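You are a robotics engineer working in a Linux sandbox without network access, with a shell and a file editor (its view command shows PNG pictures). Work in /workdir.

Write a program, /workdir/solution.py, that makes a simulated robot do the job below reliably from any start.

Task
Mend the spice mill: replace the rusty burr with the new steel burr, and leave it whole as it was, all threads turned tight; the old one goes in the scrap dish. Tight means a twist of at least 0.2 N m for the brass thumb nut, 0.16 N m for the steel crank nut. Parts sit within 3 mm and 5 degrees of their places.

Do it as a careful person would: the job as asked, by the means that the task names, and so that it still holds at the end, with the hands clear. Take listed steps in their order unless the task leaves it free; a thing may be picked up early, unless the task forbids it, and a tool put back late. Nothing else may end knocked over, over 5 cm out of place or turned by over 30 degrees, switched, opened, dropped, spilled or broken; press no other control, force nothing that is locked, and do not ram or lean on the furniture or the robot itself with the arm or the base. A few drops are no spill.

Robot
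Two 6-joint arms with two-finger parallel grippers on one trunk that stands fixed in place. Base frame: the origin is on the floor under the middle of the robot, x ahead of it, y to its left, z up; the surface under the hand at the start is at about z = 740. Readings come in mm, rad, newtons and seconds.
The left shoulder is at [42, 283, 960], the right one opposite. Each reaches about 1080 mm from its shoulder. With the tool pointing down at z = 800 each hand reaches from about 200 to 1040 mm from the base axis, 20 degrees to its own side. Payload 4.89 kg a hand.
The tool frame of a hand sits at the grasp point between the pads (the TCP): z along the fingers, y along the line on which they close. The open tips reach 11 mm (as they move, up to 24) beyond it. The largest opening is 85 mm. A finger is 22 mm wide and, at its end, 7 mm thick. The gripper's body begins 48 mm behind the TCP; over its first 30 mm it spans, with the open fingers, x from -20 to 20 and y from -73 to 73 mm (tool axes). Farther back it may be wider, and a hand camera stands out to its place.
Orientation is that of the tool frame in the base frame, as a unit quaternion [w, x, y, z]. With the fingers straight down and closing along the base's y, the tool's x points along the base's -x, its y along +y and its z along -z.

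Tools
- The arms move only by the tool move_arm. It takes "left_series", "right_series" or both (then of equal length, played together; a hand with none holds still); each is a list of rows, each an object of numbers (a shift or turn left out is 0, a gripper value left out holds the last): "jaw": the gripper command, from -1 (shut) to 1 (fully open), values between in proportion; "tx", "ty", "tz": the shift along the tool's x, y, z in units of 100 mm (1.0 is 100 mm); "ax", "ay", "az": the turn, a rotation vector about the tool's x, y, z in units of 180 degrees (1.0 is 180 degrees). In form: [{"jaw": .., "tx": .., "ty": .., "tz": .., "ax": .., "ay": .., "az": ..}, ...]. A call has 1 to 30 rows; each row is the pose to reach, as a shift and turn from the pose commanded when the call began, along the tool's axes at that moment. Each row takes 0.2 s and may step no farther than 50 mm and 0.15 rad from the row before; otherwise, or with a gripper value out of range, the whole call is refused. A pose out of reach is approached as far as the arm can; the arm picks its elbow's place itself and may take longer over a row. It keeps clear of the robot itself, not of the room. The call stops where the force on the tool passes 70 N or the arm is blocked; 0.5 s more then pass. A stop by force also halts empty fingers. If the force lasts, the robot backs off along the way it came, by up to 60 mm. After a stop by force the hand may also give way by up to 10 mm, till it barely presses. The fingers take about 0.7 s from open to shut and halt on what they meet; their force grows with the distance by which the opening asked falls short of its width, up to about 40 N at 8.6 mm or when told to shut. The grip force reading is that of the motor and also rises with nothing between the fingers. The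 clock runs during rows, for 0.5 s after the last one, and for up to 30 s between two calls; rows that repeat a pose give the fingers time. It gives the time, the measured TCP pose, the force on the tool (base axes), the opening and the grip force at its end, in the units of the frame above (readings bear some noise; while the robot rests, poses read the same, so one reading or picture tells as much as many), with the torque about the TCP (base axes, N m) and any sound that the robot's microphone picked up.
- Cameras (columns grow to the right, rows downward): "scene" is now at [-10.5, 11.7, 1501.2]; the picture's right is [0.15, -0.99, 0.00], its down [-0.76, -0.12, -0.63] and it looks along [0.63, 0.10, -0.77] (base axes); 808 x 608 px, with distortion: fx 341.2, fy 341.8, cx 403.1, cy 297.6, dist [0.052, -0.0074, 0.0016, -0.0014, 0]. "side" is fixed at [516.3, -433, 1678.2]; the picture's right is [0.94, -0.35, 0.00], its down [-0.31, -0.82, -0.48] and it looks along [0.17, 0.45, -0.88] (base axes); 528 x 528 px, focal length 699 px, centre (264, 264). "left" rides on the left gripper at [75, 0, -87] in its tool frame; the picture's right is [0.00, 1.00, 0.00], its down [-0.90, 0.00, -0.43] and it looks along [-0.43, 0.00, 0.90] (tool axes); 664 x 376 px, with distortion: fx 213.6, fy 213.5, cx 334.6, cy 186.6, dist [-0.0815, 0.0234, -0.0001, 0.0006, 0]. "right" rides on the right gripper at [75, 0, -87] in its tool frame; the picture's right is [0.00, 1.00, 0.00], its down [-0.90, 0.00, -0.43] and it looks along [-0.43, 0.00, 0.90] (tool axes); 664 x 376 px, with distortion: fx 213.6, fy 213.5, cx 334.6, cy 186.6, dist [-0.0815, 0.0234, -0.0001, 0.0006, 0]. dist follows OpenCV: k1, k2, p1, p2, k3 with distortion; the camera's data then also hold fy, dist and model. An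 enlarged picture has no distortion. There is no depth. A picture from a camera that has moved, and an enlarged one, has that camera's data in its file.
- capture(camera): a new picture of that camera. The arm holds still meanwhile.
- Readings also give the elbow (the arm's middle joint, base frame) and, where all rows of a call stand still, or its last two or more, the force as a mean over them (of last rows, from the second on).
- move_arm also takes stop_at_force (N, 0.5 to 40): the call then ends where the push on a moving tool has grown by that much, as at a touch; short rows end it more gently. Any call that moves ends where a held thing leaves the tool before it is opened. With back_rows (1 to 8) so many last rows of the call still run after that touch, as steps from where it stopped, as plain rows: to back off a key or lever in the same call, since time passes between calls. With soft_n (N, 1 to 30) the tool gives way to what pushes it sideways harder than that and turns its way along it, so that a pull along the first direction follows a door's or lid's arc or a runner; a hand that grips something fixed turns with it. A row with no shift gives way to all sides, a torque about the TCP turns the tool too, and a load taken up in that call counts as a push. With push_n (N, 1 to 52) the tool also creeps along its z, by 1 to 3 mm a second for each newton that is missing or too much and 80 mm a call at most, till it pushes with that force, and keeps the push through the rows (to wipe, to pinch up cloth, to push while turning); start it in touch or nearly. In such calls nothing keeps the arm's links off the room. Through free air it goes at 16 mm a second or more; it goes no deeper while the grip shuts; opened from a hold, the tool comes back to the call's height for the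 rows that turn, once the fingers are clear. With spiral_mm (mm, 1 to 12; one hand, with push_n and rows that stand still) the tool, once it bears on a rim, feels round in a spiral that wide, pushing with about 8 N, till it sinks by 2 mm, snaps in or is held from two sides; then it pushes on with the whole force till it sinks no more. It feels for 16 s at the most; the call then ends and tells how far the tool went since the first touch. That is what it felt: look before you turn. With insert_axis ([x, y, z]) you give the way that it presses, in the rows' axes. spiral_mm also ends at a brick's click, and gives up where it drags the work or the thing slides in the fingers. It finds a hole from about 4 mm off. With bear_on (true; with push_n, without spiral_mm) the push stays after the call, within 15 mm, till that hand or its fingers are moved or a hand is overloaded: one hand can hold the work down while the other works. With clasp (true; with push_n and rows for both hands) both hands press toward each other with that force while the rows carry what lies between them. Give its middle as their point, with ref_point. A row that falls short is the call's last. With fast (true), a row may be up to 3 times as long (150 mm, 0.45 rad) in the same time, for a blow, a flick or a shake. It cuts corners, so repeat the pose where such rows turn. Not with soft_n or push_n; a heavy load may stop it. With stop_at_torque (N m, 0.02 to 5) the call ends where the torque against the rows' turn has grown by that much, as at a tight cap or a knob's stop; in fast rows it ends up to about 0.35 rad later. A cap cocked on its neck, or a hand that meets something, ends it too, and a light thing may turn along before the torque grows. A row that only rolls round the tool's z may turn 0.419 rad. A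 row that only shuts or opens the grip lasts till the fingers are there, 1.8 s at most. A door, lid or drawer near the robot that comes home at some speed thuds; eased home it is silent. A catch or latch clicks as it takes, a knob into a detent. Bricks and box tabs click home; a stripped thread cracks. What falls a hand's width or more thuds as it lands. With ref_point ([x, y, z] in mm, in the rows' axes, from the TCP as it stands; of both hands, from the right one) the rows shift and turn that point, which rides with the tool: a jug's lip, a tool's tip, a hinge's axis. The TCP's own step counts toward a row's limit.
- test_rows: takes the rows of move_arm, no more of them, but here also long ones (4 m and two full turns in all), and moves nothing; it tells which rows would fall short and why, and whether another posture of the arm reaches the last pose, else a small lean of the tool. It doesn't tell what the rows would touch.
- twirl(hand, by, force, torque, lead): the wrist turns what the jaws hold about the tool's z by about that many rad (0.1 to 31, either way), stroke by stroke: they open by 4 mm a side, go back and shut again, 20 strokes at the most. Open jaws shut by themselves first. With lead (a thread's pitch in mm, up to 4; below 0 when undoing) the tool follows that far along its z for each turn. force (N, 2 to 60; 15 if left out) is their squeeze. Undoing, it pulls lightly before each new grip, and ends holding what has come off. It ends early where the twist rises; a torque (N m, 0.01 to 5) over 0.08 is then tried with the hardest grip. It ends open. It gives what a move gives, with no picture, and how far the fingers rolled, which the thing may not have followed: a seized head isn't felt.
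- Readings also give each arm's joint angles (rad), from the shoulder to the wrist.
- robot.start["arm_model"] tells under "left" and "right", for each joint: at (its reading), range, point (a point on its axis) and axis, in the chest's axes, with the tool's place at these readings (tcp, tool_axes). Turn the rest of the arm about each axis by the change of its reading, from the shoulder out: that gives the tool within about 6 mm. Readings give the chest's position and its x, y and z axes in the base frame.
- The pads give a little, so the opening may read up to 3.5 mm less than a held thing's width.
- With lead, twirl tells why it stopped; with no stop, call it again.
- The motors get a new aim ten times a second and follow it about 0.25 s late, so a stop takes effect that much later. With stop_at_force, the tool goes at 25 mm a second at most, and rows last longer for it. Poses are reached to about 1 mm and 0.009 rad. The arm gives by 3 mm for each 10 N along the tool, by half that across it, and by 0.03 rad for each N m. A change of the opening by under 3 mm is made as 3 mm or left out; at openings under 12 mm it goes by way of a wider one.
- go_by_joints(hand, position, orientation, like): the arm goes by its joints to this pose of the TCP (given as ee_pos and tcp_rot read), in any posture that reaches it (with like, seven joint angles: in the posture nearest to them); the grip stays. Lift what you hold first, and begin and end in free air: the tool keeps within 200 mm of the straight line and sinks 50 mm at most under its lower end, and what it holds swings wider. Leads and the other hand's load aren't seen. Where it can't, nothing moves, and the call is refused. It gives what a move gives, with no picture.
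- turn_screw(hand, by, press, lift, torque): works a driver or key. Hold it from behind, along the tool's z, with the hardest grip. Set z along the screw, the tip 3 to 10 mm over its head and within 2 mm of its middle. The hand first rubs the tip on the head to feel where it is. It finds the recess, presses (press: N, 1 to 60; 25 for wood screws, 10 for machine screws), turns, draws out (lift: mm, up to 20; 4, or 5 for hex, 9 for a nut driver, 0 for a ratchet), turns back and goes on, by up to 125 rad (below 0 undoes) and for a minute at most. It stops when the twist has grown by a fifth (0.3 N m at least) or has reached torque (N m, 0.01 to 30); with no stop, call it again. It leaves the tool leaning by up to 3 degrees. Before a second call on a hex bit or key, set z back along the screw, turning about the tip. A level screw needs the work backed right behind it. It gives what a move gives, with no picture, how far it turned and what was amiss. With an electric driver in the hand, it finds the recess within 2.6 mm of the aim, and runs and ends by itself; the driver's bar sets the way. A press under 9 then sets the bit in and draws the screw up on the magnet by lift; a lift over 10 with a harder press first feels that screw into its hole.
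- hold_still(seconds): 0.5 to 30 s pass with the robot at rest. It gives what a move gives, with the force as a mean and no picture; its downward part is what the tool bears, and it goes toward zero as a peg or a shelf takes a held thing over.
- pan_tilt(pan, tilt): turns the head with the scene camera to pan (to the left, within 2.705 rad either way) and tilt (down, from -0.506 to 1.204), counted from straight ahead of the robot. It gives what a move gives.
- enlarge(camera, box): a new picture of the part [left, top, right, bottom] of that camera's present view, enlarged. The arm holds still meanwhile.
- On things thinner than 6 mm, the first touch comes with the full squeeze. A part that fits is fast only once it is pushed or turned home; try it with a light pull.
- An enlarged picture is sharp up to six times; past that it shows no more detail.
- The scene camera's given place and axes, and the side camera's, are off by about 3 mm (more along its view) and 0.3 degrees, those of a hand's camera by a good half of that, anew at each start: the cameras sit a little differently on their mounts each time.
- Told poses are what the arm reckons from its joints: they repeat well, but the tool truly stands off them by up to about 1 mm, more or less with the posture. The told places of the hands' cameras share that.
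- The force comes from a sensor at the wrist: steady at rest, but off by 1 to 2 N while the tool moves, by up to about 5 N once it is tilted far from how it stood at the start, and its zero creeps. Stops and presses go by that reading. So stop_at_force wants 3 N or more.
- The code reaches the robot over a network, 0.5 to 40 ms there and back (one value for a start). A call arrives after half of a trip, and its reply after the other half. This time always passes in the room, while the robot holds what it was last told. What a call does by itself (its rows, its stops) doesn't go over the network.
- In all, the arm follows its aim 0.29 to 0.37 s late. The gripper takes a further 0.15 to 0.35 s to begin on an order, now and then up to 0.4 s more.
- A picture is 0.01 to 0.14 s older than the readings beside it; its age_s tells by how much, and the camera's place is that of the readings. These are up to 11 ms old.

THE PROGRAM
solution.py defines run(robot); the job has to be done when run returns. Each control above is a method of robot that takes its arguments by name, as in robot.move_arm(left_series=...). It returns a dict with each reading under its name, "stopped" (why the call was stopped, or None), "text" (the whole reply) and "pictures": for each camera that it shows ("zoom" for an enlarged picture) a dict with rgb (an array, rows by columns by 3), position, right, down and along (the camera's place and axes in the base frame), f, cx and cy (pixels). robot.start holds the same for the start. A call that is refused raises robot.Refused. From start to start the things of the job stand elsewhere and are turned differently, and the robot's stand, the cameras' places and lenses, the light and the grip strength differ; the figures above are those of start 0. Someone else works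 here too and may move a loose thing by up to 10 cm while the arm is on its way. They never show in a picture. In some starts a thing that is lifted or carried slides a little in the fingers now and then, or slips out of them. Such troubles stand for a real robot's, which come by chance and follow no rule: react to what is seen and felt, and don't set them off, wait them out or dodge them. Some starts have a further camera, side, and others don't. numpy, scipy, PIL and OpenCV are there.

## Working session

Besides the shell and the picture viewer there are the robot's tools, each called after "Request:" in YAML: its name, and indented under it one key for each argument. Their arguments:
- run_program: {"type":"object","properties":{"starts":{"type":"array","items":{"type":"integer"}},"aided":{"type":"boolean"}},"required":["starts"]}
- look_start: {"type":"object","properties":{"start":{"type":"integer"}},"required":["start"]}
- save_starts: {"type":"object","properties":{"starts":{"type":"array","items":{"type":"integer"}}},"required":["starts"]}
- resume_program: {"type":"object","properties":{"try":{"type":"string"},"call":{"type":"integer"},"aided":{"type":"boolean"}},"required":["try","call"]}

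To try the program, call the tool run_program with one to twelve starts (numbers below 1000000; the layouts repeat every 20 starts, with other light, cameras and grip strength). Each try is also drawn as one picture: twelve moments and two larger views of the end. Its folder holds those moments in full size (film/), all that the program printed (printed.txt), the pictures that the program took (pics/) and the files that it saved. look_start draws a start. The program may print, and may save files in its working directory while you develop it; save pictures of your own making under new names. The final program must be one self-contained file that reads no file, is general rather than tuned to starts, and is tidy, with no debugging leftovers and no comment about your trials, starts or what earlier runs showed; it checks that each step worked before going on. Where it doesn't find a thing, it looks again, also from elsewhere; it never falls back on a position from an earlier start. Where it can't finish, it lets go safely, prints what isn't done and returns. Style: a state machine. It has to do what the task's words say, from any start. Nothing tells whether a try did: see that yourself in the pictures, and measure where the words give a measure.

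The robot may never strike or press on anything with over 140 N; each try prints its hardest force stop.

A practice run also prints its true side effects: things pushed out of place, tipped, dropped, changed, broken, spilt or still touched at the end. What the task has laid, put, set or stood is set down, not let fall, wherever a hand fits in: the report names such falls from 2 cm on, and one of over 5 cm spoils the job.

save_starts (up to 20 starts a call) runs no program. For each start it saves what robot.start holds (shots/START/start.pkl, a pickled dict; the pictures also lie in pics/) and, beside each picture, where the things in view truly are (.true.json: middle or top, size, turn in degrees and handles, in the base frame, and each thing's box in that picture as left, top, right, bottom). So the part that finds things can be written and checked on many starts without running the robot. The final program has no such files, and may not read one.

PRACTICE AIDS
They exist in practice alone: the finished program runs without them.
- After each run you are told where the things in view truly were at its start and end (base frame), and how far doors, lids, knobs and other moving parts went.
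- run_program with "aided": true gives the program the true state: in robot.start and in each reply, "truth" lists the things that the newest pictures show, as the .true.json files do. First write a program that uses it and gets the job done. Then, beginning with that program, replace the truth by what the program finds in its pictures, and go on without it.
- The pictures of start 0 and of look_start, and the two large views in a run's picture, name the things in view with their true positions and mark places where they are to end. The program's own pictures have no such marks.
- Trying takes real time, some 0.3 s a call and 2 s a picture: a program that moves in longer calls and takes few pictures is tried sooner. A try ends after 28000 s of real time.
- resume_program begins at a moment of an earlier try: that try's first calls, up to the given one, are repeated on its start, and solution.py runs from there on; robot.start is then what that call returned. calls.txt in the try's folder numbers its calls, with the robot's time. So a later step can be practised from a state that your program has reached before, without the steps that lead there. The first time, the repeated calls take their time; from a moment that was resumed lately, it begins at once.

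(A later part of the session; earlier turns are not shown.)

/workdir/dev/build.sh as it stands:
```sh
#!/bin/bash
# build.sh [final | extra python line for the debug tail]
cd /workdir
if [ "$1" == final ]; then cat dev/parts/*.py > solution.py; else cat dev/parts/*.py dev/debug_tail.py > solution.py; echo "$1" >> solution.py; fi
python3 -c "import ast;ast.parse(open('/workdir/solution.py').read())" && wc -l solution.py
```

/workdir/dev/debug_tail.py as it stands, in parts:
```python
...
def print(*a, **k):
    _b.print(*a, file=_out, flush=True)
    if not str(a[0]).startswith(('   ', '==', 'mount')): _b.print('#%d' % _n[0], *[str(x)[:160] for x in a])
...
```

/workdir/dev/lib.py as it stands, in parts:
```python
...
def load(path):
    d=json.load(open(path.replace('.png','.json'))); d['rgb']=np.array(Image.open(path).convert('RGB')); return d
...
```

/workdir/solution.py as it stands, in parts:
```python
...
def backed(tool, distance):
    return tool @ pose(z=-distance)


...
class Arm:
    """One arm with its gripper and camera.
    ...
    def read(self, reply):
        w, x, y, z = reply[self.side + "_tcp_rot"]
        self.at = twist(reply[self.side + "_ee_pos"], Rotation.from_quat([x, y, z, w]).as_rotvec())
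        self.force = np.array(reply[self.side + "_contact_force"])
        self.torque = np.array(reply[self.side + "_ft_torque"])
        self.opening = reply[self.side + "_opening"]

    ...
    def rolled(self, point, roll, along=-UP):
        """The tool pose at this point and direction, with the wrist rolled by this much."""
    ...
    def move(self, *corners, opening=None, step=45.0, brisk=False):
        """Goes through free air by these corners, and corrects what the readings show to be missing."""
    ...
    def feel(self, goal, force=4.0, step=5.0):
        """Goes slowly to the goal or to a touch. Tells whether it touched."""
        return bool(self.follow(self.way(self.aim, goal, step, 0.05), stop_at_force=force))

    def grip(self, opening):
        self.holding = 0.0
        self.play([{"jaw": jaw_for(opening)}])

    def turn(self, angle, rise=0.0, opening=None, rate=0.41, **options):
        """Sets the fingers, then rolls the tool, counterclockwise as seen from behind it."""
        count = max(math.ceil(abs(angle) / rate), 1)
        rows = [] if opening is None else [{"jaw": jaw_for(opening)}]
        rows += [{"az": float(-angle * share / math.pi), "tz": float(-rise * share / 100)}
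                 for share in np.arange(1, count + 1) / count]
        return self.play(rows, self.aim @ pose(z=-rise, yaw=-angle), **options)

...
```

View /workdir/runs/059_start120/film.png

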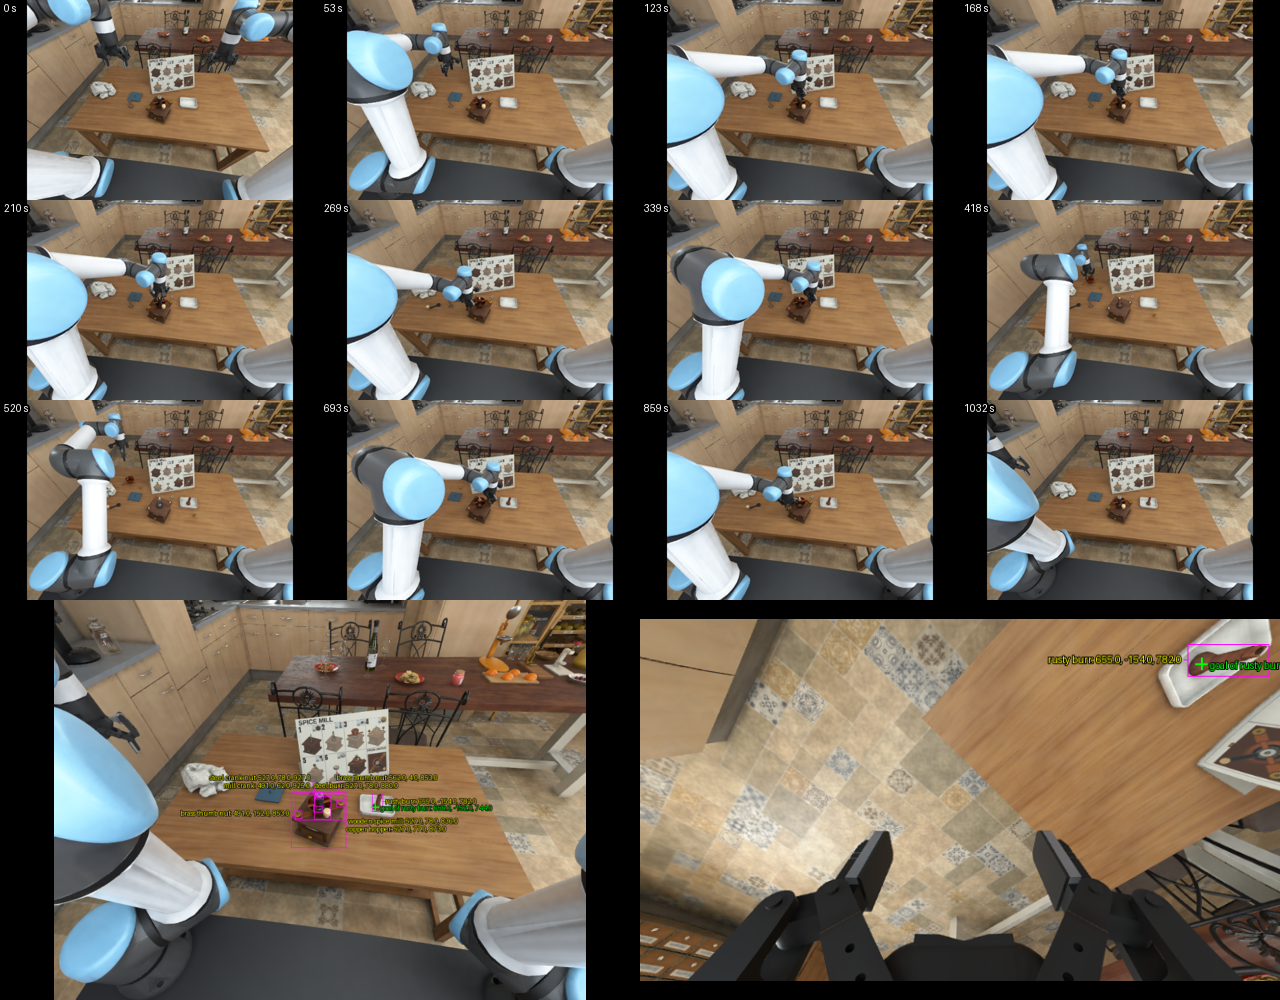

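Request:
run_program:
  starts: [123,124,125,126,127,128,129,130,131,132,133,134]
  aided: false

```text
start 123: the program ran to its end; ended at 844 s after 329 calls; force stops 0; side effects: none; picture: runs/060_start123/film.png
truly, at the start (base frame, mm): wooden spice mill middle [620.0, 241.0, 836.0], turned -67.0 degrees; steel burr middle [668.0, 515.0, 786.0], turned 79.0 degrees; copper hopper middle [620.0, 241.0, 873.0], turned -22.0 degrees; mill crank middle [606.0, 205.0, 925.0], turned -112.0 degrees; brass thumb nut middle [544.0, 272.0, 853.0], turned -67.0 degrees; brass thumb nut middle [696.0, 211.0, 853.0], turned -67.0 degrees; steel crank nut middle [620.0, 241.0, 927.0], turned -67.0 degrees; rusty burr middle [620.0, 241.0, 880.0], turned -112.0 degrees; spice scrap top [641.0, 27.0, 744.0], turned -116.0 degrees; spare part board middle [668.0, 466.0, 750.0], turned -81.0 degrees
truly, at the end (base frame, mm): wooden spice mill middle [618.0, 245.0, 836.0], turned -67.0 degrees; steel burr middle [618.0, 245.0, 880.0], turned -112.0 degrees; copper hopper middle [618.0, 245.0, 873.0], turned -22.0 degrees; mill crank middle [604.0, 209.0, 925.0], turned -112.0 degrees; brass thumb nut middle [542.0, 276.0, 853.0], turned -132.0 degrees; brass thumb nut middle [694.0, 213.0, 853.0], turned -129.0 degrees; steel crank nut middle [618.0, 245.0, 927.0], turned -151.0 degrees; rusty burr middle [642.0, 25.0, 782.0], turned 54.0 degrees; spice scrap top [641.0, 27.0, 744.0], turned -116.0 degrees
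truly, parts that move: spice mill drawer slides from 0 (shut) to 70 (open) mm: 0 at the start, 0 to 0 on the way, 0 at the end
The mill is mended.

start 124: the program ran to its end; ended at 841 s after 326 calls; force stops 0; side effects: none; picture: runs/060_start124/film.png
truly, at the start (base frame, mm): wooden spice mill middle [512.0, 100.0, 836.0], turned -102.0 degrees; steel burr middle [679.0, 407.0, 786.0], turned 111.0 degrees; copper hopper middle [512.0, 100.0, 873.0], turned -57.0 degrees; mill crank middle [479.0, 78.0, 925.0], turned -147.0 degrees; brass thumb nut middle [467.0, 168.0, 853.0], turned -102.0 degrees; brass thumb nut middle [557.0, 31.0, 853.0], turned -102.0 degrees; steel crank nut middle [512.0, 100.0, 927.0], turned -102.0 degrees; rusty burr middle [512.0, 100.0, 880.0], turned -147.0 degrees; spice scrap top [722.0, -65.0, 744.0], turned -61.0 degrees; spice mill drawer middle [488.0, 105.0, 774.0], slid to 0.0 (shut 0.0, open 70.0); spare part board middle [710.0, 441.0, 750.0], turned -101.0 degrees
truly, at the end (base frame, mm): wooden spice mill middle [511.0, 100.0, 836.0], turned -102.0 degrees; steel burr middle [510.0, 100.0, 880.0], turned -149.0 degrees; copper hopper middle [511.0, 100.0, 873.0], turned -58.0 degrees; mill crank middle [477.0, 80.0, 925.0], turned -149.0 degrees; brass thumb nut middle [467.0, 169.0, 853.0], turned 176.0 degrees; brass thumb nut middle [555.0, 31.0, 853.0], turned -154.0 degrees; steel crank nut middle [511.0, 100.0, 927.0], turned 127.0 degrees; rusty burr middle [723.0, -66.0, 782.0], turned 39.0 degrees; spice scrap top [722.0, -65.0, 744.0], turned -61.0 degrees
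truly, parts that move: spice mill drawer slides from 0 (shut) to 70 (open) mm: 0 at the start, 0 to 0 on the way, 0 at the end
The mill is mended.

start 125: the program ran to its end; ended at 839 s after 325 calls; force stops 0; side effects: none; picture: runs/060_start125/film.png
truly, at the start (base frame, mm): wooden spice mill middle [531.0, 49.0, 836.0], turned -66.0 degrees; steel burr middle [686.0, 281.0, 782.0], turned -130.0 degrees; copper hopper middle [531.0, 49.0, 873.0], turned -21.0 degrees; mill crank middle [517.0, 13.0, 925.0], turned -111.0 degrees; brass thumb nut middle [454.0, 79.0, 853.0], turned -66.0 degrees; brass thumb nut middle [607.0, 20.0, 853.0], turned -66.0 degrees; steel crank nut middle [531.0, 49.0, 927.0], turned -66.0 degrees; rusty burr middle [531.0, 49.0, 880.0], turned -111.0 degrees; spice scrap top [649.0, -164.0, 744.0], turned -125.0 degrees; scrap dish middle [649.0, -164.0, 752.0], turned -125.0 degrees
truly, at the end (base frame, mm): wooden spice mill middle [531.0, 50.0, 836.0], turned -66.0 degrees; steel burr middle [531.0, 50.0, 880.0], turned 161.0 degrees; copper hopper middle [531.0, 49.0, 873.0], turned -21.0 degrees; mill crank middle [518.0, 14.0, 925.0], turned -109.0 degrees; brass thumb nut middle [454.0, 80.0, 853.0], turned -106.0 degrees; brass thumb nut middle [607.0, 21.0, 853.0], turned -107.0 degrees; steel crank nut middle [531.0, 50.0, 927.0], turned -135.0 degrees; rusty burr middle [647.0, -162.0, 782.0], turned -22.0 degrees; spice scrap top [649.0, -164.0, 744.0], turned -125.0 degrees
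truly, parts that move: spice mill drawer slides from 0 (shut) to 70 (open) mm: 0 at the start, 0 to 0 on the way, 0 at the end
The mill is mended.

start 126: the program ran to its end; ended at 879 s after 365 calls; force stops 0; side effects: none; picture: runs/060_start126/film.png
truly, at the start (base frame, mm): wooden spice mill middle [434.0, 55.0, 836.0], turned -124.0 degrees; steel burr middle [707.0, 353.0, 753.0], turned -100.0 degrees; copper hopper middle [434.0, 55.0, 873.0], turned -79.0 degrees; mill crank middle [396.0, 47.0, 925.0], turned -169.0 degrees; brass thumb nut middle [418.0, 135.0, 853.0], turned -124.0 degrees; brass thumb nut middle [450.0, -26.0, 853.0], turned -124.0 degrees; steel crank nut middle [434.0, 55.0, 927.0], turned -124.0 degrees; rusty burr middle [434.0, 55.0, 880.0], turned -169.0 degrees; spice scrap top [600.0, -157.0, 744.0], turned -68.0 degrees; scrap dish middle [600.0, -157.0, 752.0], turned -68.0 degrees; spice mill drawer middle [414.0, 68.0, 774.0], slid to 0.0 (shut 0.0, open 70.0); spare part board middle [599.0, 405.0, 750.0], turned -94.0 degrees
truly, at the end (base frame, mm): wooden spice mill middle [434.0, 55.0, 836.0], turned -124.0 degrees; steel burr middle [435.0, 55.0, 880.0], turned -169.0 degrees; copper hopper middle [434.0, 55.0, 873.0], turned -80.0 degrees; mill crank middle [396.0, 48.0, 925.0], turned -169.0 degrees; brass thumb nut middle [419.0, 136.0, 853.0], turned -135.0 degrees; brass thumb nut middle [449.0, -26.0, 853.0], turned -179.0 degrees; steel crank nut middle [434.0, 55.0, 927.0], turned 150.0 degrees; rusty burr middle [599.0, -160.0, 782.0], turned -12.0 degrees; spice scrap top [600.0, -157.0, 744.0], turned -68.0 degrees; striped t-shirt middle [674.0, 676.0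, 771.0], its own corners (two of the hem, then the upper outer ends) [[708.0, 648.0, 742.0], [650.0, 659.0, 741.0], [588.0, 644.0, 741.0], [722.0, 713.0, 741.0]], the middle of its top edge [610.0, 695.0, 759.0], 20% lying open
truly, parts that move: spice mill drawer slides from 0 (shut) to 70 (open) mm: 0 at the start, 0 to 0 on the way, 0 at the end
The mill is mended.

start 127: the program ran to its end; ended at 899 s after 353 calls; force stops 0; side effects: none; picture: runs/060_start127/film.png
truly, at the start (base frame, mm): wooden spice mill middle [477.0, 116.0, 836.0], turned -151.0 degrees; steel burr middle [681.0, 408.0, 786.0], turned -46.0 degrees; copper hopper middle [477.0, 116.0, 873.0], turned -106.0 degrees; mill crank middle [440.0, 127.0, 925.0], turned 164.0 degrees; brass thumb nut middle [500.0, 195.0, 853.0], turned -151.0 degrees; brass thumb nut middle [454.0, 37.0, 853.0], turned -151.0 degrees; steel crank nut middle [477.0, 116.0, 927.0], turned -151.0 degrees; rusty burr middle [477.0, 116.0, 880.0], turned 164.0 degrees; spice scrap top [683.0, -100.0, 744.0], turned -86.0 degrees; scrap dish middle [683.0, -100.0, 752.0], turned -86.0 degrees; spice mill drawer middle [465.0, 137.0, 774.0], slid to 0.0 (shut 0.0, open 70.0)
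truly, at the end (base frame, mm): wooden spice mill middle [478.0, 114.0, 836.0], turned -152.0 degrees; steel burr middle [478.0, 114.0, 880.0], turned -18.0 degrees; copper hopper middle [478.0, 114.0, 873.0], turned -107.0 degrees; mill crank middle [441.0, 126.0, 925.0], turned 163.0 degrees; brass thumb nut middle [502.0, 193.0, 853.0], turned 123.0 degrees; brass thumb nut middle [454.0, 36.0, 853.0], turned 170.0 degrees; steel crank nut middle [478.0, 114.0, 927.0], turned 141.0 degrees; rusty burr middle [683.0, -102.0, 782.0], turned 61.0 degrees; spice scrap top [683.0, -100.0, 744.0], turned -86.0 degrees
truly, parts that move: spice mill drawer slides from 0 (shut) to 70 (open) mm: 0 at the start, 0 to 0 on the way, 0 at the end
The mill is mended.

start 128: the program ran to its end; ended at 912 s after 352 calls; force stops 0; side effects: none; picture: runs/060_start128/film.png
truly, at the start (base frame, mm): wooden spice mill middle [601.0, 232.0, 836.0], turned -98.0 degrees; steel burr middle [544.0, 519.0, 778.0], turned -140.0 degrees; copper hopper middle [601.0, 232.0, 873.0], turned -53.0 degrees; mill crank middle [570.0, 208.0, 925.0], turned -143.0 degrees; brass thumb nut middle [551.0, 297.0, 853.0], turned -98.0 degrees; brass thumb nut middle [651.0, 166.0, 853.0], turned -98.0 degrees; steel crank nut middle [601.0, 232.0, 927.0], turned -98.0 degrees; rusty burr middle [601.0, 232.0, 880.0], turned -143.0 degrees; spice scrap top [638.0, -32.0, 744.0], turned -99.0 degrees; scrap dish middle [638.0, -32.0, 752.0], turned -99.0 degrees; spare part board middle [601.0, 409.0, 750.0], turned -74.0 degrees
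truly, at the end (base frame, mm): wooden spice mill middle [599.0, 232.0, 836.0], turned -98.0 degrees; steel burr middle [599.0, 232.0, 880.0], turned 128.0 degrees; copper hopper middle [599.0, 232.0, 873.0], turned -53.0 degrees; mill crank middle [569.0, 208.0, 925.0], turned -142.0 degrees; brass thumb nut middle [550.0, 298.0, 853.0], turned 165.0 degrees; brass thumb nut middle [649.0, 167.0, 853.0], turned 145.0 degrees; steel crank nut middle [599.0, 232.0, 927.0], turned 135.0 degrees; rusty burr middle [639.0, -34.0, 782.0], turned -87.0 degrees; spice scrap top [638.0, -32.0, 744.0], turned -99.0 degrees
truly, parts that move: spice mill drawer slides from 0 (shut) to 70 (open) mm: 0 at the start, 0 to 0 on the way, 0 at the end
The mill is mended.

start 129: the program ran to its end; ended at 996 s after 380 calls; force stops 0; side effects: none; picture: runs/060_start129/film.png
truly, at the start (base frame, mm): wooden spice mill middle [432.0, 5.0, 836.0], turned -116.0 degrees; steel burr middle [608.0, 369.0, 778.0], turned -11.0 degrees; copper hopper middle [432.0, 5.0, 873.0], turned -71.0 degrees; mill crank middle [396.0, -8.0, 925.0], turned -161.0 degrees; brass thumb nut middle [406.0, 83.0, 853.0], turned -116.0 degrees; brass thumb nut middle [459.0, -72.0, 853.0], turned -116.0 degrees; steel crank nut middle [432.0, 5.0, 927.0], turned -116.0 degrees; rusty burr middle [432.0, 5.0, 880.0], turned -161.0 degrees; spice scrap top [558.0, -203.0, 744.0], turned -93.0 degrees; scrap dish middle [558.0, -203.0, 752.0], turned -93.0 degrees; spice mill drawer middle [411.0, 16.0, 774.0], slid to 0.0 (shut 0.0, open 70.0)
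truly, at the end (base frame, mm): wooden spice mill middle [433.0, 4.0, 836.0], turned -115.0 degrees; steel burr middle [433.0, 3.0, 880.0], turned 109.0 degrees; copper hopper middle [433.0, 3.0, 873.0], turned -70.0 degrees; mill crank middle [396.0, -9.0, 925.0], turned -161.0 degrees; brass thumb nut middle [405.0, 81.0, 853.0], turned 160.0 degrees; brass thumb nut middle [460.0, -73.0, 853.0], turned -139.0 degrees; steel crank nut middle [433.0, 4.0, 927.0], turned 171.0 degrees; rusty burr middle [554.0, -206.0, 782.0], turned 31.0 degrees; spice scrap top [558.0, -203.0, 744.0], turned -93.0 degrees; striped t-shirt middle [624.0, 626.0, 771.0], its own corners (two of the hem, then the upper outer ends) [[658.0, 598.0, 742.0], [600.0, 609.0, 741.0], [538.0, 594.0, 741.0], [672.0, 663.0, 741.0]], the middle of its top edge [560.0, 645.0, 759.0], 20% lying open
truly, parts that move: spice mill drawer slides from 0 (shut) to 70 (open) mm: 0 at the start, 0 to 0 on the way, 0 at the end
crank: it slipped out of the fingers
crank: it slipped out of the fingers
The mill is mended.

start 130: the program ran to its end; ended at 938 s after 355 calls; force stops 0; side effects: none; picture: runs/060_start130/film.png
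truly, at the start (base frame, mm): wooden spice mill middle [626.0, 115.0, 836.0], turned -137.0 degrees; steel burr middle [649.0, 474.0, 786.0], turned 121.0 degrees; copper hopper middle [626.0, 115.0, 873.0], turned -92.0 degrees; mill crank middle [587.0, 117.0, 925.0], turned 178.0 degrees; brass thumb nut middle [629.0, 197.0, 853.0], turned -137.0 degrees; brass thumb nut middle [623.0, 33.0, 853.0], turned -137.0 degrees; steel crank nut middle [626.0, 115.0, 927.0], turned -137.0 degrees; rusty burr middle [626.0, 115.0, 880.0], turned 178.0 degrees; spice scrap top [673.0, -90.0, 744.0], turned -99.0 degrees; spare part board middle [618.0, 442.0, 750.0], turned -68.0 degrees; spice mill drawer middle [610.0, 133.0, 774.0], slid to 0.0 (shut 0.0, open 70.0)
truly, at the end (base frame, mm): wooden spice mill middle [625.0, 116.0, 836.0], turned -137.0 degrees; steel burr middle [625.0, 116.0, 880.0], turned 178.0 degrees; copper hopper middle [625.0, 115.0, 873.0], turned -92.0 degrees; mill crank middle [586.0, 118.0, 925.0], turned 178.0 degrees; brass thumb nut middle [627.0, 198.0, 853.0], turned 124.0 degrees; brass thumb nut middle [622.0, 34.0, 853.0], turned 138.0 degrees; steel crank nut middle [625.0, 116.0, 927.0], turned 179.0 degrees; rusty burr middle [671.0, -89.0, 782.0], turned 71.0 degrees; spice scrap top [673.0, -90.0, 744.0], turned -99.0 degrees; spare part board middle [618.0, 442.0, 750.0], turned -68.0 degrees
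truly, parts that move: spice mill drawer slides from 0 (shut) to 70 (open) mm: 0 at the start, 0 to 0 on the way, 0 at the end
hopper: the fingers shut to 0 mm, not on the part
The mill is mended.

start 131: the program ran to its end; ended at 946 s after 382 calls; force stops 0; side effects: none; picture: runs/060_start131/film.png
truly, at the start (base frame, mm): wooden spice mill middle [480.0, -1.0, 836.0], turned -116.0 degrees; steel burr middle [624.0, 373.0, 786.0], turned 69.0 degrees; copper hopper middle [480.0, -1.0, 873.0], turned -71.0 degrees; mill crank middle [444.0, -14.0, 925.0], turned -161.0 degrees; brass thumb nut middle [454.0, 76.0, 853.0], turned -116.0 degrees; brass thumb nut middle [507.0, -79.0, 853.0], turned -116.0 degrees; steel crank nut middle [480.0, -1.0, 927.0], turned -116.0 degrees; rusty burr middle [480.0, -1.0, 880.0], turned -161.0 degrees; spice scrap top [648.0, -153.0, 744.0], turned -90.0 degrees; scrap dish middle [648.0, -153.0, 752.0], turned -90.0 degrees; spice mill drawer middle [459.0, 9.0, 774.0], slid to 0.0 (shut 0.0, open 70.0); spare part board middle [626.0, 314.0, 750.0], turned -116.0 degrees
truly, at the end (base frame, mm): wooden spice mill middle [482.0, -2.0, 836.0], turned -116.0 degrees; steel burr middle [482.0, -3.0, 880.0], turned -162.0 degrees; copper hopper middle [482.0, -3.0, 873.0], turned -70.0 degrees; mill crank middle [445.0, -15.0, 925.0], turned -162.0 degrees; brass thumb nut middle [455.0, 75.0, 853.0], turned -142.0 degrees; brass thumb nut middle [509.0, -80.0, 853.0], turned -167.0 degrees; steel crank nut middle [482.0, -2.0, 927.0], turned -165.0 degrees; rusty burr middle [647.0, -154.0, 782.0], turned 34.0 degrees; spice scrap top [648.0, -153.0, 744.0], turned -90.0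 degrees
truly, parts that move: spice mill drawer slides from 0 (shut) to 70 (open) mm: 0 at the start, 0 to 0 on the way, 0 at the end
steel crank nut: it slipped out of the fingers
The mill is mended.

start 132: the program ran to its end; ended at 839 s after 330 calls; force stops 0; side effects: none; picture: runs/060_start132/film.png
truly, at the start (base frame, mm): wooden spice mill middle [427.0, 118.0, 836.0], turned -97.0 degrees; steel burr middle [523.0, 328.0, 786.0], turned 159.0 degrees; copper hopper middle [427.0, 118.0, 873.0], turned -52.0 degrees; mill crank middle [397.0, 94.0, 925.0], turned -142.0 degrees; brass thumb nut middle [376.0, 183.0, 853.0], turned -97.0 degrees; brass thumb nut middle [478.0, 54.0, 853.0], turned -97.0 degrees; steel crank nut middle [427.0, 118.0, 927.0], turned -97.0 degrees; rusty burr middle [427.0, 118.0, 880.0], turned -142.0 degrees; spice scrap top [554.0, -60.0, 744.0], turned -94.0 degrees; spare part board middle [563.0, 366.0, 750.0], turned -105.0 degrees; spice mill leaflet middle [796.0, 138.0, 873.0], turned -98.0 degrees; scrap dish middle [554.0, -60.0, 752.0], turned -94.0 degrees
truly, at the end (base frame, mm): wooden spice mill middle [432.0, 120.0, 836.0], turned -99.0 degrees; steel burr middle [432.0, 119.0, 880.0], turned -54.0 degrees; copper hopper middle [432.0, 120.0, 873.0], turned -54.0 degrees; mill crank middle [401.0, 96.0, 925.0], turned -144.0 degrees; brass thumb nut middle [383.0, 186.0, 853.0], turned -152.0 degrees; brass thumb nut middle [480.0, 53.0, 853.0], turned -110.0 degrees; steel crank nut middle [432.0, 120.0, 927.0], turned -166.0 degrees; rusty burr middle [553.0, -60.0, 782.0], turned 52.0 degrees; spice scrap top [554.0, -60.0, 744.0], turned -94.0 degrees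; striped t-shirt middle [624.0, 726.0, 771.0], its own corners (two of the hem, then the upper outer ends) [[658.0, 698.0, 742.0], [600.0, 709.0, 741.0], [538.0, 694.0, 741.0], [672.0, 763.0, 741.0]], the middle of its top edge [560.0, 745.0, 759.0], 20% lying open
truly, parts that move: spice mill drawer slides from 0 (shut) to 70 (open) mm: 0 at the start, 0 to 0 on the way, 0 at the end
The mill is mended.

start 133: the program ran to its end; ended at 1089 s after 442 calls; force stops 0; side effects: none; picture: runs/060_start133/film.png
truly, at the start (base frame, mm): wooden spice mill middle [368.0, 77.0, 836.0], turned -126.0 degrees; steel burr middle [491.0, 376.0, 786.0], turned -145.0 degrees; copper hopper middle [368.0, 77.0, 873.0], turned -81.0 degrees; mill crank middle [329.0, 71.0, 925.0], turned -171.0 degrees; brass thumb nut middle [355.0, 158.0, 853.0], turned -126.0 degrees; brass thumb nut middle [380.0, -4.0, 853.0], turned -126.0 degrees; steel crank nut middle [368.0, 77.0, 927.0], turned -126.0 degrees; rusty burr middle [368.0, 77.0, 880.0], turned -171.0 degrees; spice scrap top [479.0, -132.0, 744.0], turned -63.0 degrees; spare part board middle [492.0, 338.0, 750.0], turned -100.0 degrees; spice mill leaflet middle [725.0, 112.0, 873.0], turned -74.0 degrees; scrap dish middle [479.0, -132.0, 752.0], turned -63.0 degrees; spice mill drawer middle [348.0, 91.0, 774.0], slid to 0.0 (shut 0.0, open 70.0)
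truly, at the end (base frame, mm): wooden spice mill middle [369.0, 79.0, 836.0], turned -126.0 degrees; steel burr middle [370.0, 79.0, 880.0], turned 10.0 degrees; copper hopper middle [369.0, 79.0, 873.0], turned -81.0 degrees; mill crank middle [332.0, 73.0, 925.0], turned -170.0 degrees; brass thumb nut middle [357.0, 160.0, 853.0], turned -138.0 degrees; brass thumb nut middle [382.0, -2.0, 853.0], turned 175.0 degrees; steel crank nut middle [369.0, 79.0, 927.0], turned -48.0 degrees; rusty burr middle [474.0, -129.0, 782.0], turned -28.0 degrees; spice scrap top [479.0, -132.0, 744.0], turned -63.0 degrees; striped t-shirt middle [574.0, 676.0, 771.0], its own corners (two of the hem, then the upper outer ends) [[608.0, 648.0, 742.0], [550.0, 659.0, 741.0], [488.0, 644.0, 741.0], [622.0, 713.0, 741.0]], the middle of its top edge [510.0, 695.0, 759.0], 20% lying open
truly, parts that move: spice mill drawer slides from 0 (shut) to 70 (open) mm: 0 at the start, 0 to 0 on the way, 0 at the end
steel crank nut: it slipped out of the fingers
steel crank nut: it slipped out of the fingers
The mill is mended.

start 134: the program ran to its end; ended at 911 s after 355 calls; force stops 0; side effects: none; picture: runs/060_start134/film.png
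truly, at the start (base frame, mm): wooden spice mill middle [362.0, 219.0, 836.0], turned -83.0 degrees; steel burr middle [558.0, 327.0, 786.0], turned -30.0 degrees; copper hopper middle [362.0, 219.0, 873.0], turned -38.0 degrees; mill crank middle [339.0, 188.0, 925.0], turned -128.0 degrees; brass thumb nut middle [298.0, 269.0, 853.0], turned -83.0 degrees; brass thumb nut middle [427.0, 169.0, 853.0], turned -83.0 degrees; steel crank nut middle [362.0, 219.0, 927.0], turned -83.0 degrees; rusty burr middle [362.0, 219.0, 880.0], turned -128.0 degrees; spice scrap top [550.0, -209.0, 744.0], turned -64.0 degrees; striped t-shirt middle [624.0, 626.0, 771.0], its own corners (two of the hem, then the upper outer ends) [[658.0, 598.0, 742.0], [600.0, 609.0, 741.0], [538.0, 594.0, 741.0], [672.0, 663.0, 741.0]], the middle of its top edge [560.0, 645.0, 759.0], 20% lying open
truly, at the end (base frame, mm): wooden spice mill middle [361.0, 220.0, 836.0], turned -83.0 degrees; steel burr middle [361.0, 221.0, 880.0], turned -126.0 degrees; copper hopper middle [362.0, 221.0, 873.0], turned -38.0 degrees; mill crank middle [338.0, 189.0, 925.0], turned -126.0 degrees; brass thumb nut middle [297.0, 271.0, 853.0], turned -94.0 degrees; brass thumb nut middle [426.0, 170.0, 853.0], turned -150.0 degrees; steel crank nut middle [361.0, 220.0, 927.0], turned -139.0 degrees; rusty burr middle [549.0, -200.0, 782.0], turned -55.0 degrees; spice scrap top [550.0, -209.0, 744.0], turned -64.0 degrees; striped t-shirt middle [624.0, 626.0, 771.0], its own corners (two of the hem, then the upper outer ends) [[658.0, 598.0, 742.0], [600.0, 609.0, 741.0], [538.0, 594.0, 741.0], [672.0, 663.0, 741.0]], the middle of its top edge [560.0, 645.0, 759.0], 20% lying open
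truly, parts that move: spice mill drawer slides from 0 (shut) to 70 (open) mm: 0 at the start, 0 to 0 on the way, 0 at the end
crank: it slipped out of the fingers
The mill is mended.
```

```bash
cd /workdir; grep -il "probe" dev/*.py dev/*.sh /tmp/*.py runs/04[7-9]*/solution.py runs/05[0-4]*/solution.py 2>/dev/null; ls -d runs/04[7-9]* runs/05[0-4]*; f=$(ls -d runs/054*/ | head -1); tail -45 $f/solution.py; cat $f/printed.txt | tail -20; tail -1 runs/059_start116/calls.txt runs/060_start133/calls.txt 2>/dev/null || (tail -n1 runs/059_start116/calls.txt; tail -n1 runs/060_start133/calls.txt)
```

```text
dev/final_a.py
dev/final_b.py
dev/final_c.py
dev/t29.py
dev/x_torque.py
/tmp/probe.py
/tmp/src.py
runs/047_start85
runs/048_start85
runs/049_start85
runs/050_start85
runs/051_start85
runs/052_start85
runs/053_start85
runs/054_start85
def run(robot):
    s = robot.start
    print(s.get("stopped"), s.get("left_ee_pos"), s.get("left_contact_force"), s.get("left_opening"))
stopped in row 1 (left hand): the force on the tool passed its limit at 70 N (the readings are from after the stop); the commanded pose is now the measured one [881.7, 404.5, 810.5] [-2.2, -0.1, 1.4] 30.0
389 970.3 s move_arm
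442 1089.0 s move_arm
```

```bash
cd /workdir && cat dev/x_torque.py | cut -c1-200; echo ------; cat /tmp/probe.py | head -40 | cut -c1-200; tail -n 14 runs/059_start116/calls.txt | tr '\n' ';'
```

```text
def _true_yaw(job, at):
    o = job.robot.capture(camera=job.arm.side)
    things = o['truth']['things'] if isinstance(o['truth'], dict) else o['truth']
    near = [t for t in things if 'nut' in t['name'] and math.dist(t['centre'][:2], at[:2, 3]) < 12]
    mill = [t for t in things if t['name'] == 'wooden spice mill']
    return (near[0]['yaw'] if near else None, mill[0]['yaw'] if mill else None)
def _probe(self):
    w, arm = self.world, self.arm
    for part in (w.steel_nut, *w.brass_nuts):
        self.part, self.goal = part, Goal.MILL
        self.approach()
        self.wind_to(1.9)
        zero = arm.torque[2]
        out = ['%s zero %.2f yaw %s' % (part.name, zero, _true_yaw(self, w.seat_of(part)))]
        arm.grip(0)
        for k in range(16):
            arm.turn(-0.02, rate=0.02)
            out.append('%.2f:%d' % (arm.torque[2] - zero, _true_yaw(self, w.seat_of(part))[0]))
        out.append(str(_true_yaw(self, w.seat_of(part))))
        _b.print(' '.join(out))
        arm.grip(part.width + NUT_SLACK)
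        arm.move(backed(arm.aim, HOVER))
    return State.DONE
Job.check = _probe
------
_RESUME=('029_start27',76,'UNSCREW')
def _probe(self):
    arm, part = self.arm, self.part
    _n[0] = 93
    arm.aim = arm.at
    def say(tag, s): _b.print(tag, 'roll %.2f' % arm.roll_of(arm.at), arm.at[:3,3].round(1), 'F', arm.force, 'T', arm.torque, 'op', arm.opening, (s or '')[:60])
    say('start', None)
    s = arm.turn(STROKE, LEAD, opening=0, stop_at_torque=0.1); say('ccw', s)
    if s:
        for k in range(3):
            s = arm.turn(0.05, rate=0.05); say('more', s)
    arm.turn(STROKE / 2 - arm.roll_of(arm.aim), opening=35); say('back', None)
    s = arm.turn(-STROKE, -LEAD, opening=0, stop_at_torque=0.1); say('cw', s)
    for k in range(3):
        s = arm.turn(STROKE / 2 - arm.roll_of(arm.aim), LEAD, opening=0, stop_at_torque=0.1); say('ccw', s)
        b = arm.aim
        s = arm.feel(raised(b, 2)); say('pull', s)
        if arm.at[2,3] > b[2,3] + 1:
            s = arm.feel(raised(b, 6)); say('pull6', s); break
        arm.move(b)
        arm.turn(-STROKE / 2 - arm.roll_of(arm.aim), opening=35)
    return State.DONE
Job.unscrew = _probe
376 944.8 s move_arm;377 946.1 s move_arm;378 948.2 s move_arm;379 948.3 s enlarge;380 950.6 s move_arm;381 950.6 s enlarge;382 953.0 s move_arm;383 953.0 s enlarge;384 960.5 s move_arm;385 962.0 s move_arm;386 964.6 s move_arm;387 966.9 s move_arm;388 966.9 s enlarge;389 970.3 s move_arm;
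```

```bash
cd /workdir && cat > dev/x_torque2.py <<'E'


import pickle
def run(robot):
    d = pickle.load(open('/workdir/runs/058_start109/debug.pkl', 'rb'))
    class R:
        start = {**d['start'], **{k: v for k, v in robot.start.items() if k not in ('pictures', 'arm_model')}}
        def __getattr__(self, k): return getattr(robot, k)
    arm = Arm(R(), 'left')
    def things(cam):
        t = robot.capture(camera=cam)['truth']
        return t['things'] if isinstance(t, dict) else t
    def yaw(name): return [round(t['yaw']) for t in things('left') if t['name'] == name][:1]
    x, y, _ = next(t['centre'] for t in things('scene') if t['name'] == 'steel crank nut')
    arm.move(arm.rolled([x, y, 1070], 1.9), opening=37)
    arm.move(arm.rolled([x, y, 980], 1.9))
    arm.feel(arm.rolled([x, y, 946.5], 1.9), 6)
    zero = arm.torque[2]
    out = ['nut %s mill %s |' % (yaw('steel crank nut'), yaw('wooden spice mill'))]
    arm.grip(0)
    for k in range(12):
        arm.turn(-0.02, rate=0.02)
        out.append('%.2f:%s' % (zero - arm.torque[2], yaw('steel crank nut')))
    print(*out, '| mill', yaw('wooden spice mill'), 'opening', arm.opening)
    arm.grip(37)
    arm.move(backed(arm.aim, 60))
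E
cat dev/parts/*.py dev/x_torque2.py > solution.py; python3 -c "import ast;ast.parse(open('/workdir/solution.py').read())" && echo ok
```

```text
ok
```

Request:
resume_program:
  try: "059_start116"
  call: 389
  aided: true

```text
start 116: the program ran to its end; ended at 994 s after 35 calls; force stops 0; side effects: none; picture: runs/061_start116/film.png
truly, at the start (base frame, mm): wooden spice mill middle [514.0, -48.0, 836.0], turned -71.0 degrees; steel burr middle [614.0, 252.0, 782.0], turned -55.0 degrees; copper hopper middle [514.0, -48.0, 873.0], turned -26.0 degrees; mill crank middle [497.0, -83.0, 925.0], turned -116.0 degrees; brass thumb nut middle [440.0, -13.0, 853.0], turned -71.0 degrees; brass thumb nut middle [588.0, -84.0, 853.0], turned -71.0 degrees; steel crank nut middle [514.0, -48.0, 927.0], turned -71.0 degrees; rusty burr middle [514.0, -48.0, 880.0], turned -116.0 degrees; spice scrap top [648.0, -257.0, 744.0], turned -86.0 degrees; scrap dish middle [648.0, -257.0, 752.0], turned -86.0 degrees; spare part board middle [667.0, 308.0, 750.0], turned -118.0 degrees; spice mill drawer middle [491.0, -56.0, 774.0], slid to 0.0 (shut 0.0, open 70.0); spice mill leaflet middle [874.0, 1.0, 873.0], turned -96.0 degrees
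truly, at the end (base frame, mm): wooden spice mill middle [513.0, -47.0, 836.0], turned -71.0 degrees; steel burr middle [513.0, -47.0, 880.0], turned -115.0 degrees; copper hopper middle [514.0, -47.0, 873.0], turned -26.0 degrees; mill crank middle [496.0, -83.0, 925.0], turned -115.0 degrees; brass thumb nut middle [439.0, -11.0, 853.0], turned -137.0 degrees; brass thumb nut middle [587.0, -83.0, 853.0], turned -111.0 degrees; steel crank nut middle [513.0, -47.0, 927.0], turned -38.0 degrees; rusty burr middle [646.0, -260.0, 782.0], turned -74.0 degrees; spice scrap top [648.0, -257.0, 744.0], turned -86.0 degrees; spice mill drawer middle [490.0, -55.0, 774.0], slid to 0.0 (shut 0.0, open 70.0); scrap dish middle [648.0, -257.0, 752.0], turned -86.0 degrees; spice mill leaflet middle [874.0, 1.0, 873.0], turned -96.0 degrees
truly, parts that move: spice mill drawer slides from 0 (shut) to 70 (open) mm: 0 at the start, 0 to 0 on the way, 0 at the end
nut [-33] mill [-71] | -0.21:[-33] -0.29:[-33] -0.31:[-33] -0.30:[-34] -0.32:[-35] -0.30:[-37] -0.32:[-38] -0.35:[-38] -0.45:[-38] -0.51:[-38] -0.55:[-38] -0.62:[-38] | mill [-71] opening 27.7
```

Request:
resume_program:
  try: "060_start133"
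  call: 442
  aided: true

```text
start 133: the program ran to its end; ended at 1110 s after 35 calls; force stops 0; side effects: none; picture: runs/062_start133/film.png
truly, at the start (base frame, mm): wooden spice mill middle [368.0, 77.0, 836.0], turned -126.0 degrees; steel burr middle [491.0, 376.0, 786.0], turned -145.0 degrees; copper hopper middle [368.0, 77.0, 873.0], turned -81.0 degrees; mill crank middle [329.0, 71.0, 925.0], turned -171.0 degrees; brass thumb nut middle [355.0, 158.0, 853.0], turned -126.0 degrees; brass thumb nut middle [380.0, -4.0, 853.0], turned -126.0 degrees; steel crank nut middle [368.0, 77.0, 927.0], turned -126.0 degrees; rusty burr middle [368.0, 77.0, 880.0], turned -171.0 degrees; spice scrap top [479.0, -132.0, 744.0], turned -63.0 degrees; spare part board middle [492.0, 338.0, 750.0], turned -100.0 degrees; spice mill leaflet middle [725.0, 112.0, 873.0], turned -74.0 degrees; scrap dish middle [479.0, -132.0, 752.0], turned -63.0 degrees; spice mill drawer middle [348.0, 91.0, 774.0], slid to 0.0 (shut 0.0, open 70.0)
truly, at the end (base frame, mm): wooden spice mill middle [369.0, 79.0, 836.0], turned -126.0 degrees; steel burr middle [370.0, 79.0, 880.0], turned 9.0 degrees; copper hopper middle [369.0, 79.0, 873.0], turned -81.0 degrees; mill crank middle [332.0, 73.0, 925.0], turned -171.0 degrees; brass thumb nut middle [357.0, 160.0, 853.0], turned -138.0 degrees; brass thumb nut middle [382.0, -2.0, 853.0], turned 175.0 degrees; steel crank nut middle [369.0, 79.0, 927.0], turned -53.0 degrees; rusty burr middle [474.0, -129.0, 782.0], turned -28.0 degrees; spice scrap top [479.0, -132.0, 744.0], turned -63.0 degrees; spice mill drawer middle [350.0, 93.0, 774.0], slid to 0.0 (shut 0.0, open 70.0); scrap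 dish middle [479.0, -132.0, 752.0], turned -63.0 degrees; spare part board middle [492.0, 338.0, 750.0], turned -100.0 degrees; spice mill leaflet middle [725.0, 112.0, 873.0], turned -74.0 degrees
truly, parts that move: spice mill drawer slides from 0 (shut) to 70 (open) mm: 0 at the start, 0 to 0 on the way, 0 at the end
nut [-48] mill [-126] | -0.30:[-48] -0.29:[-49] -0.31:[-50] -0.32:[-52] -0.29:[-53] -0.39:[-53] -0.41:[-53] -0.39:[-53] -0.36:[-53] -0.34:[-53] -0.32:[-53] -0.30:[-53] | mill [-126] opening 28.2
```

```bash
cd /workdir && dev/build.sh final && cmp solution.py dev/final_c.py && cmp solution.py runs/060_start134/solution.py && echo "final build restored"
```

```text
2107 solution.py
final build restored
```

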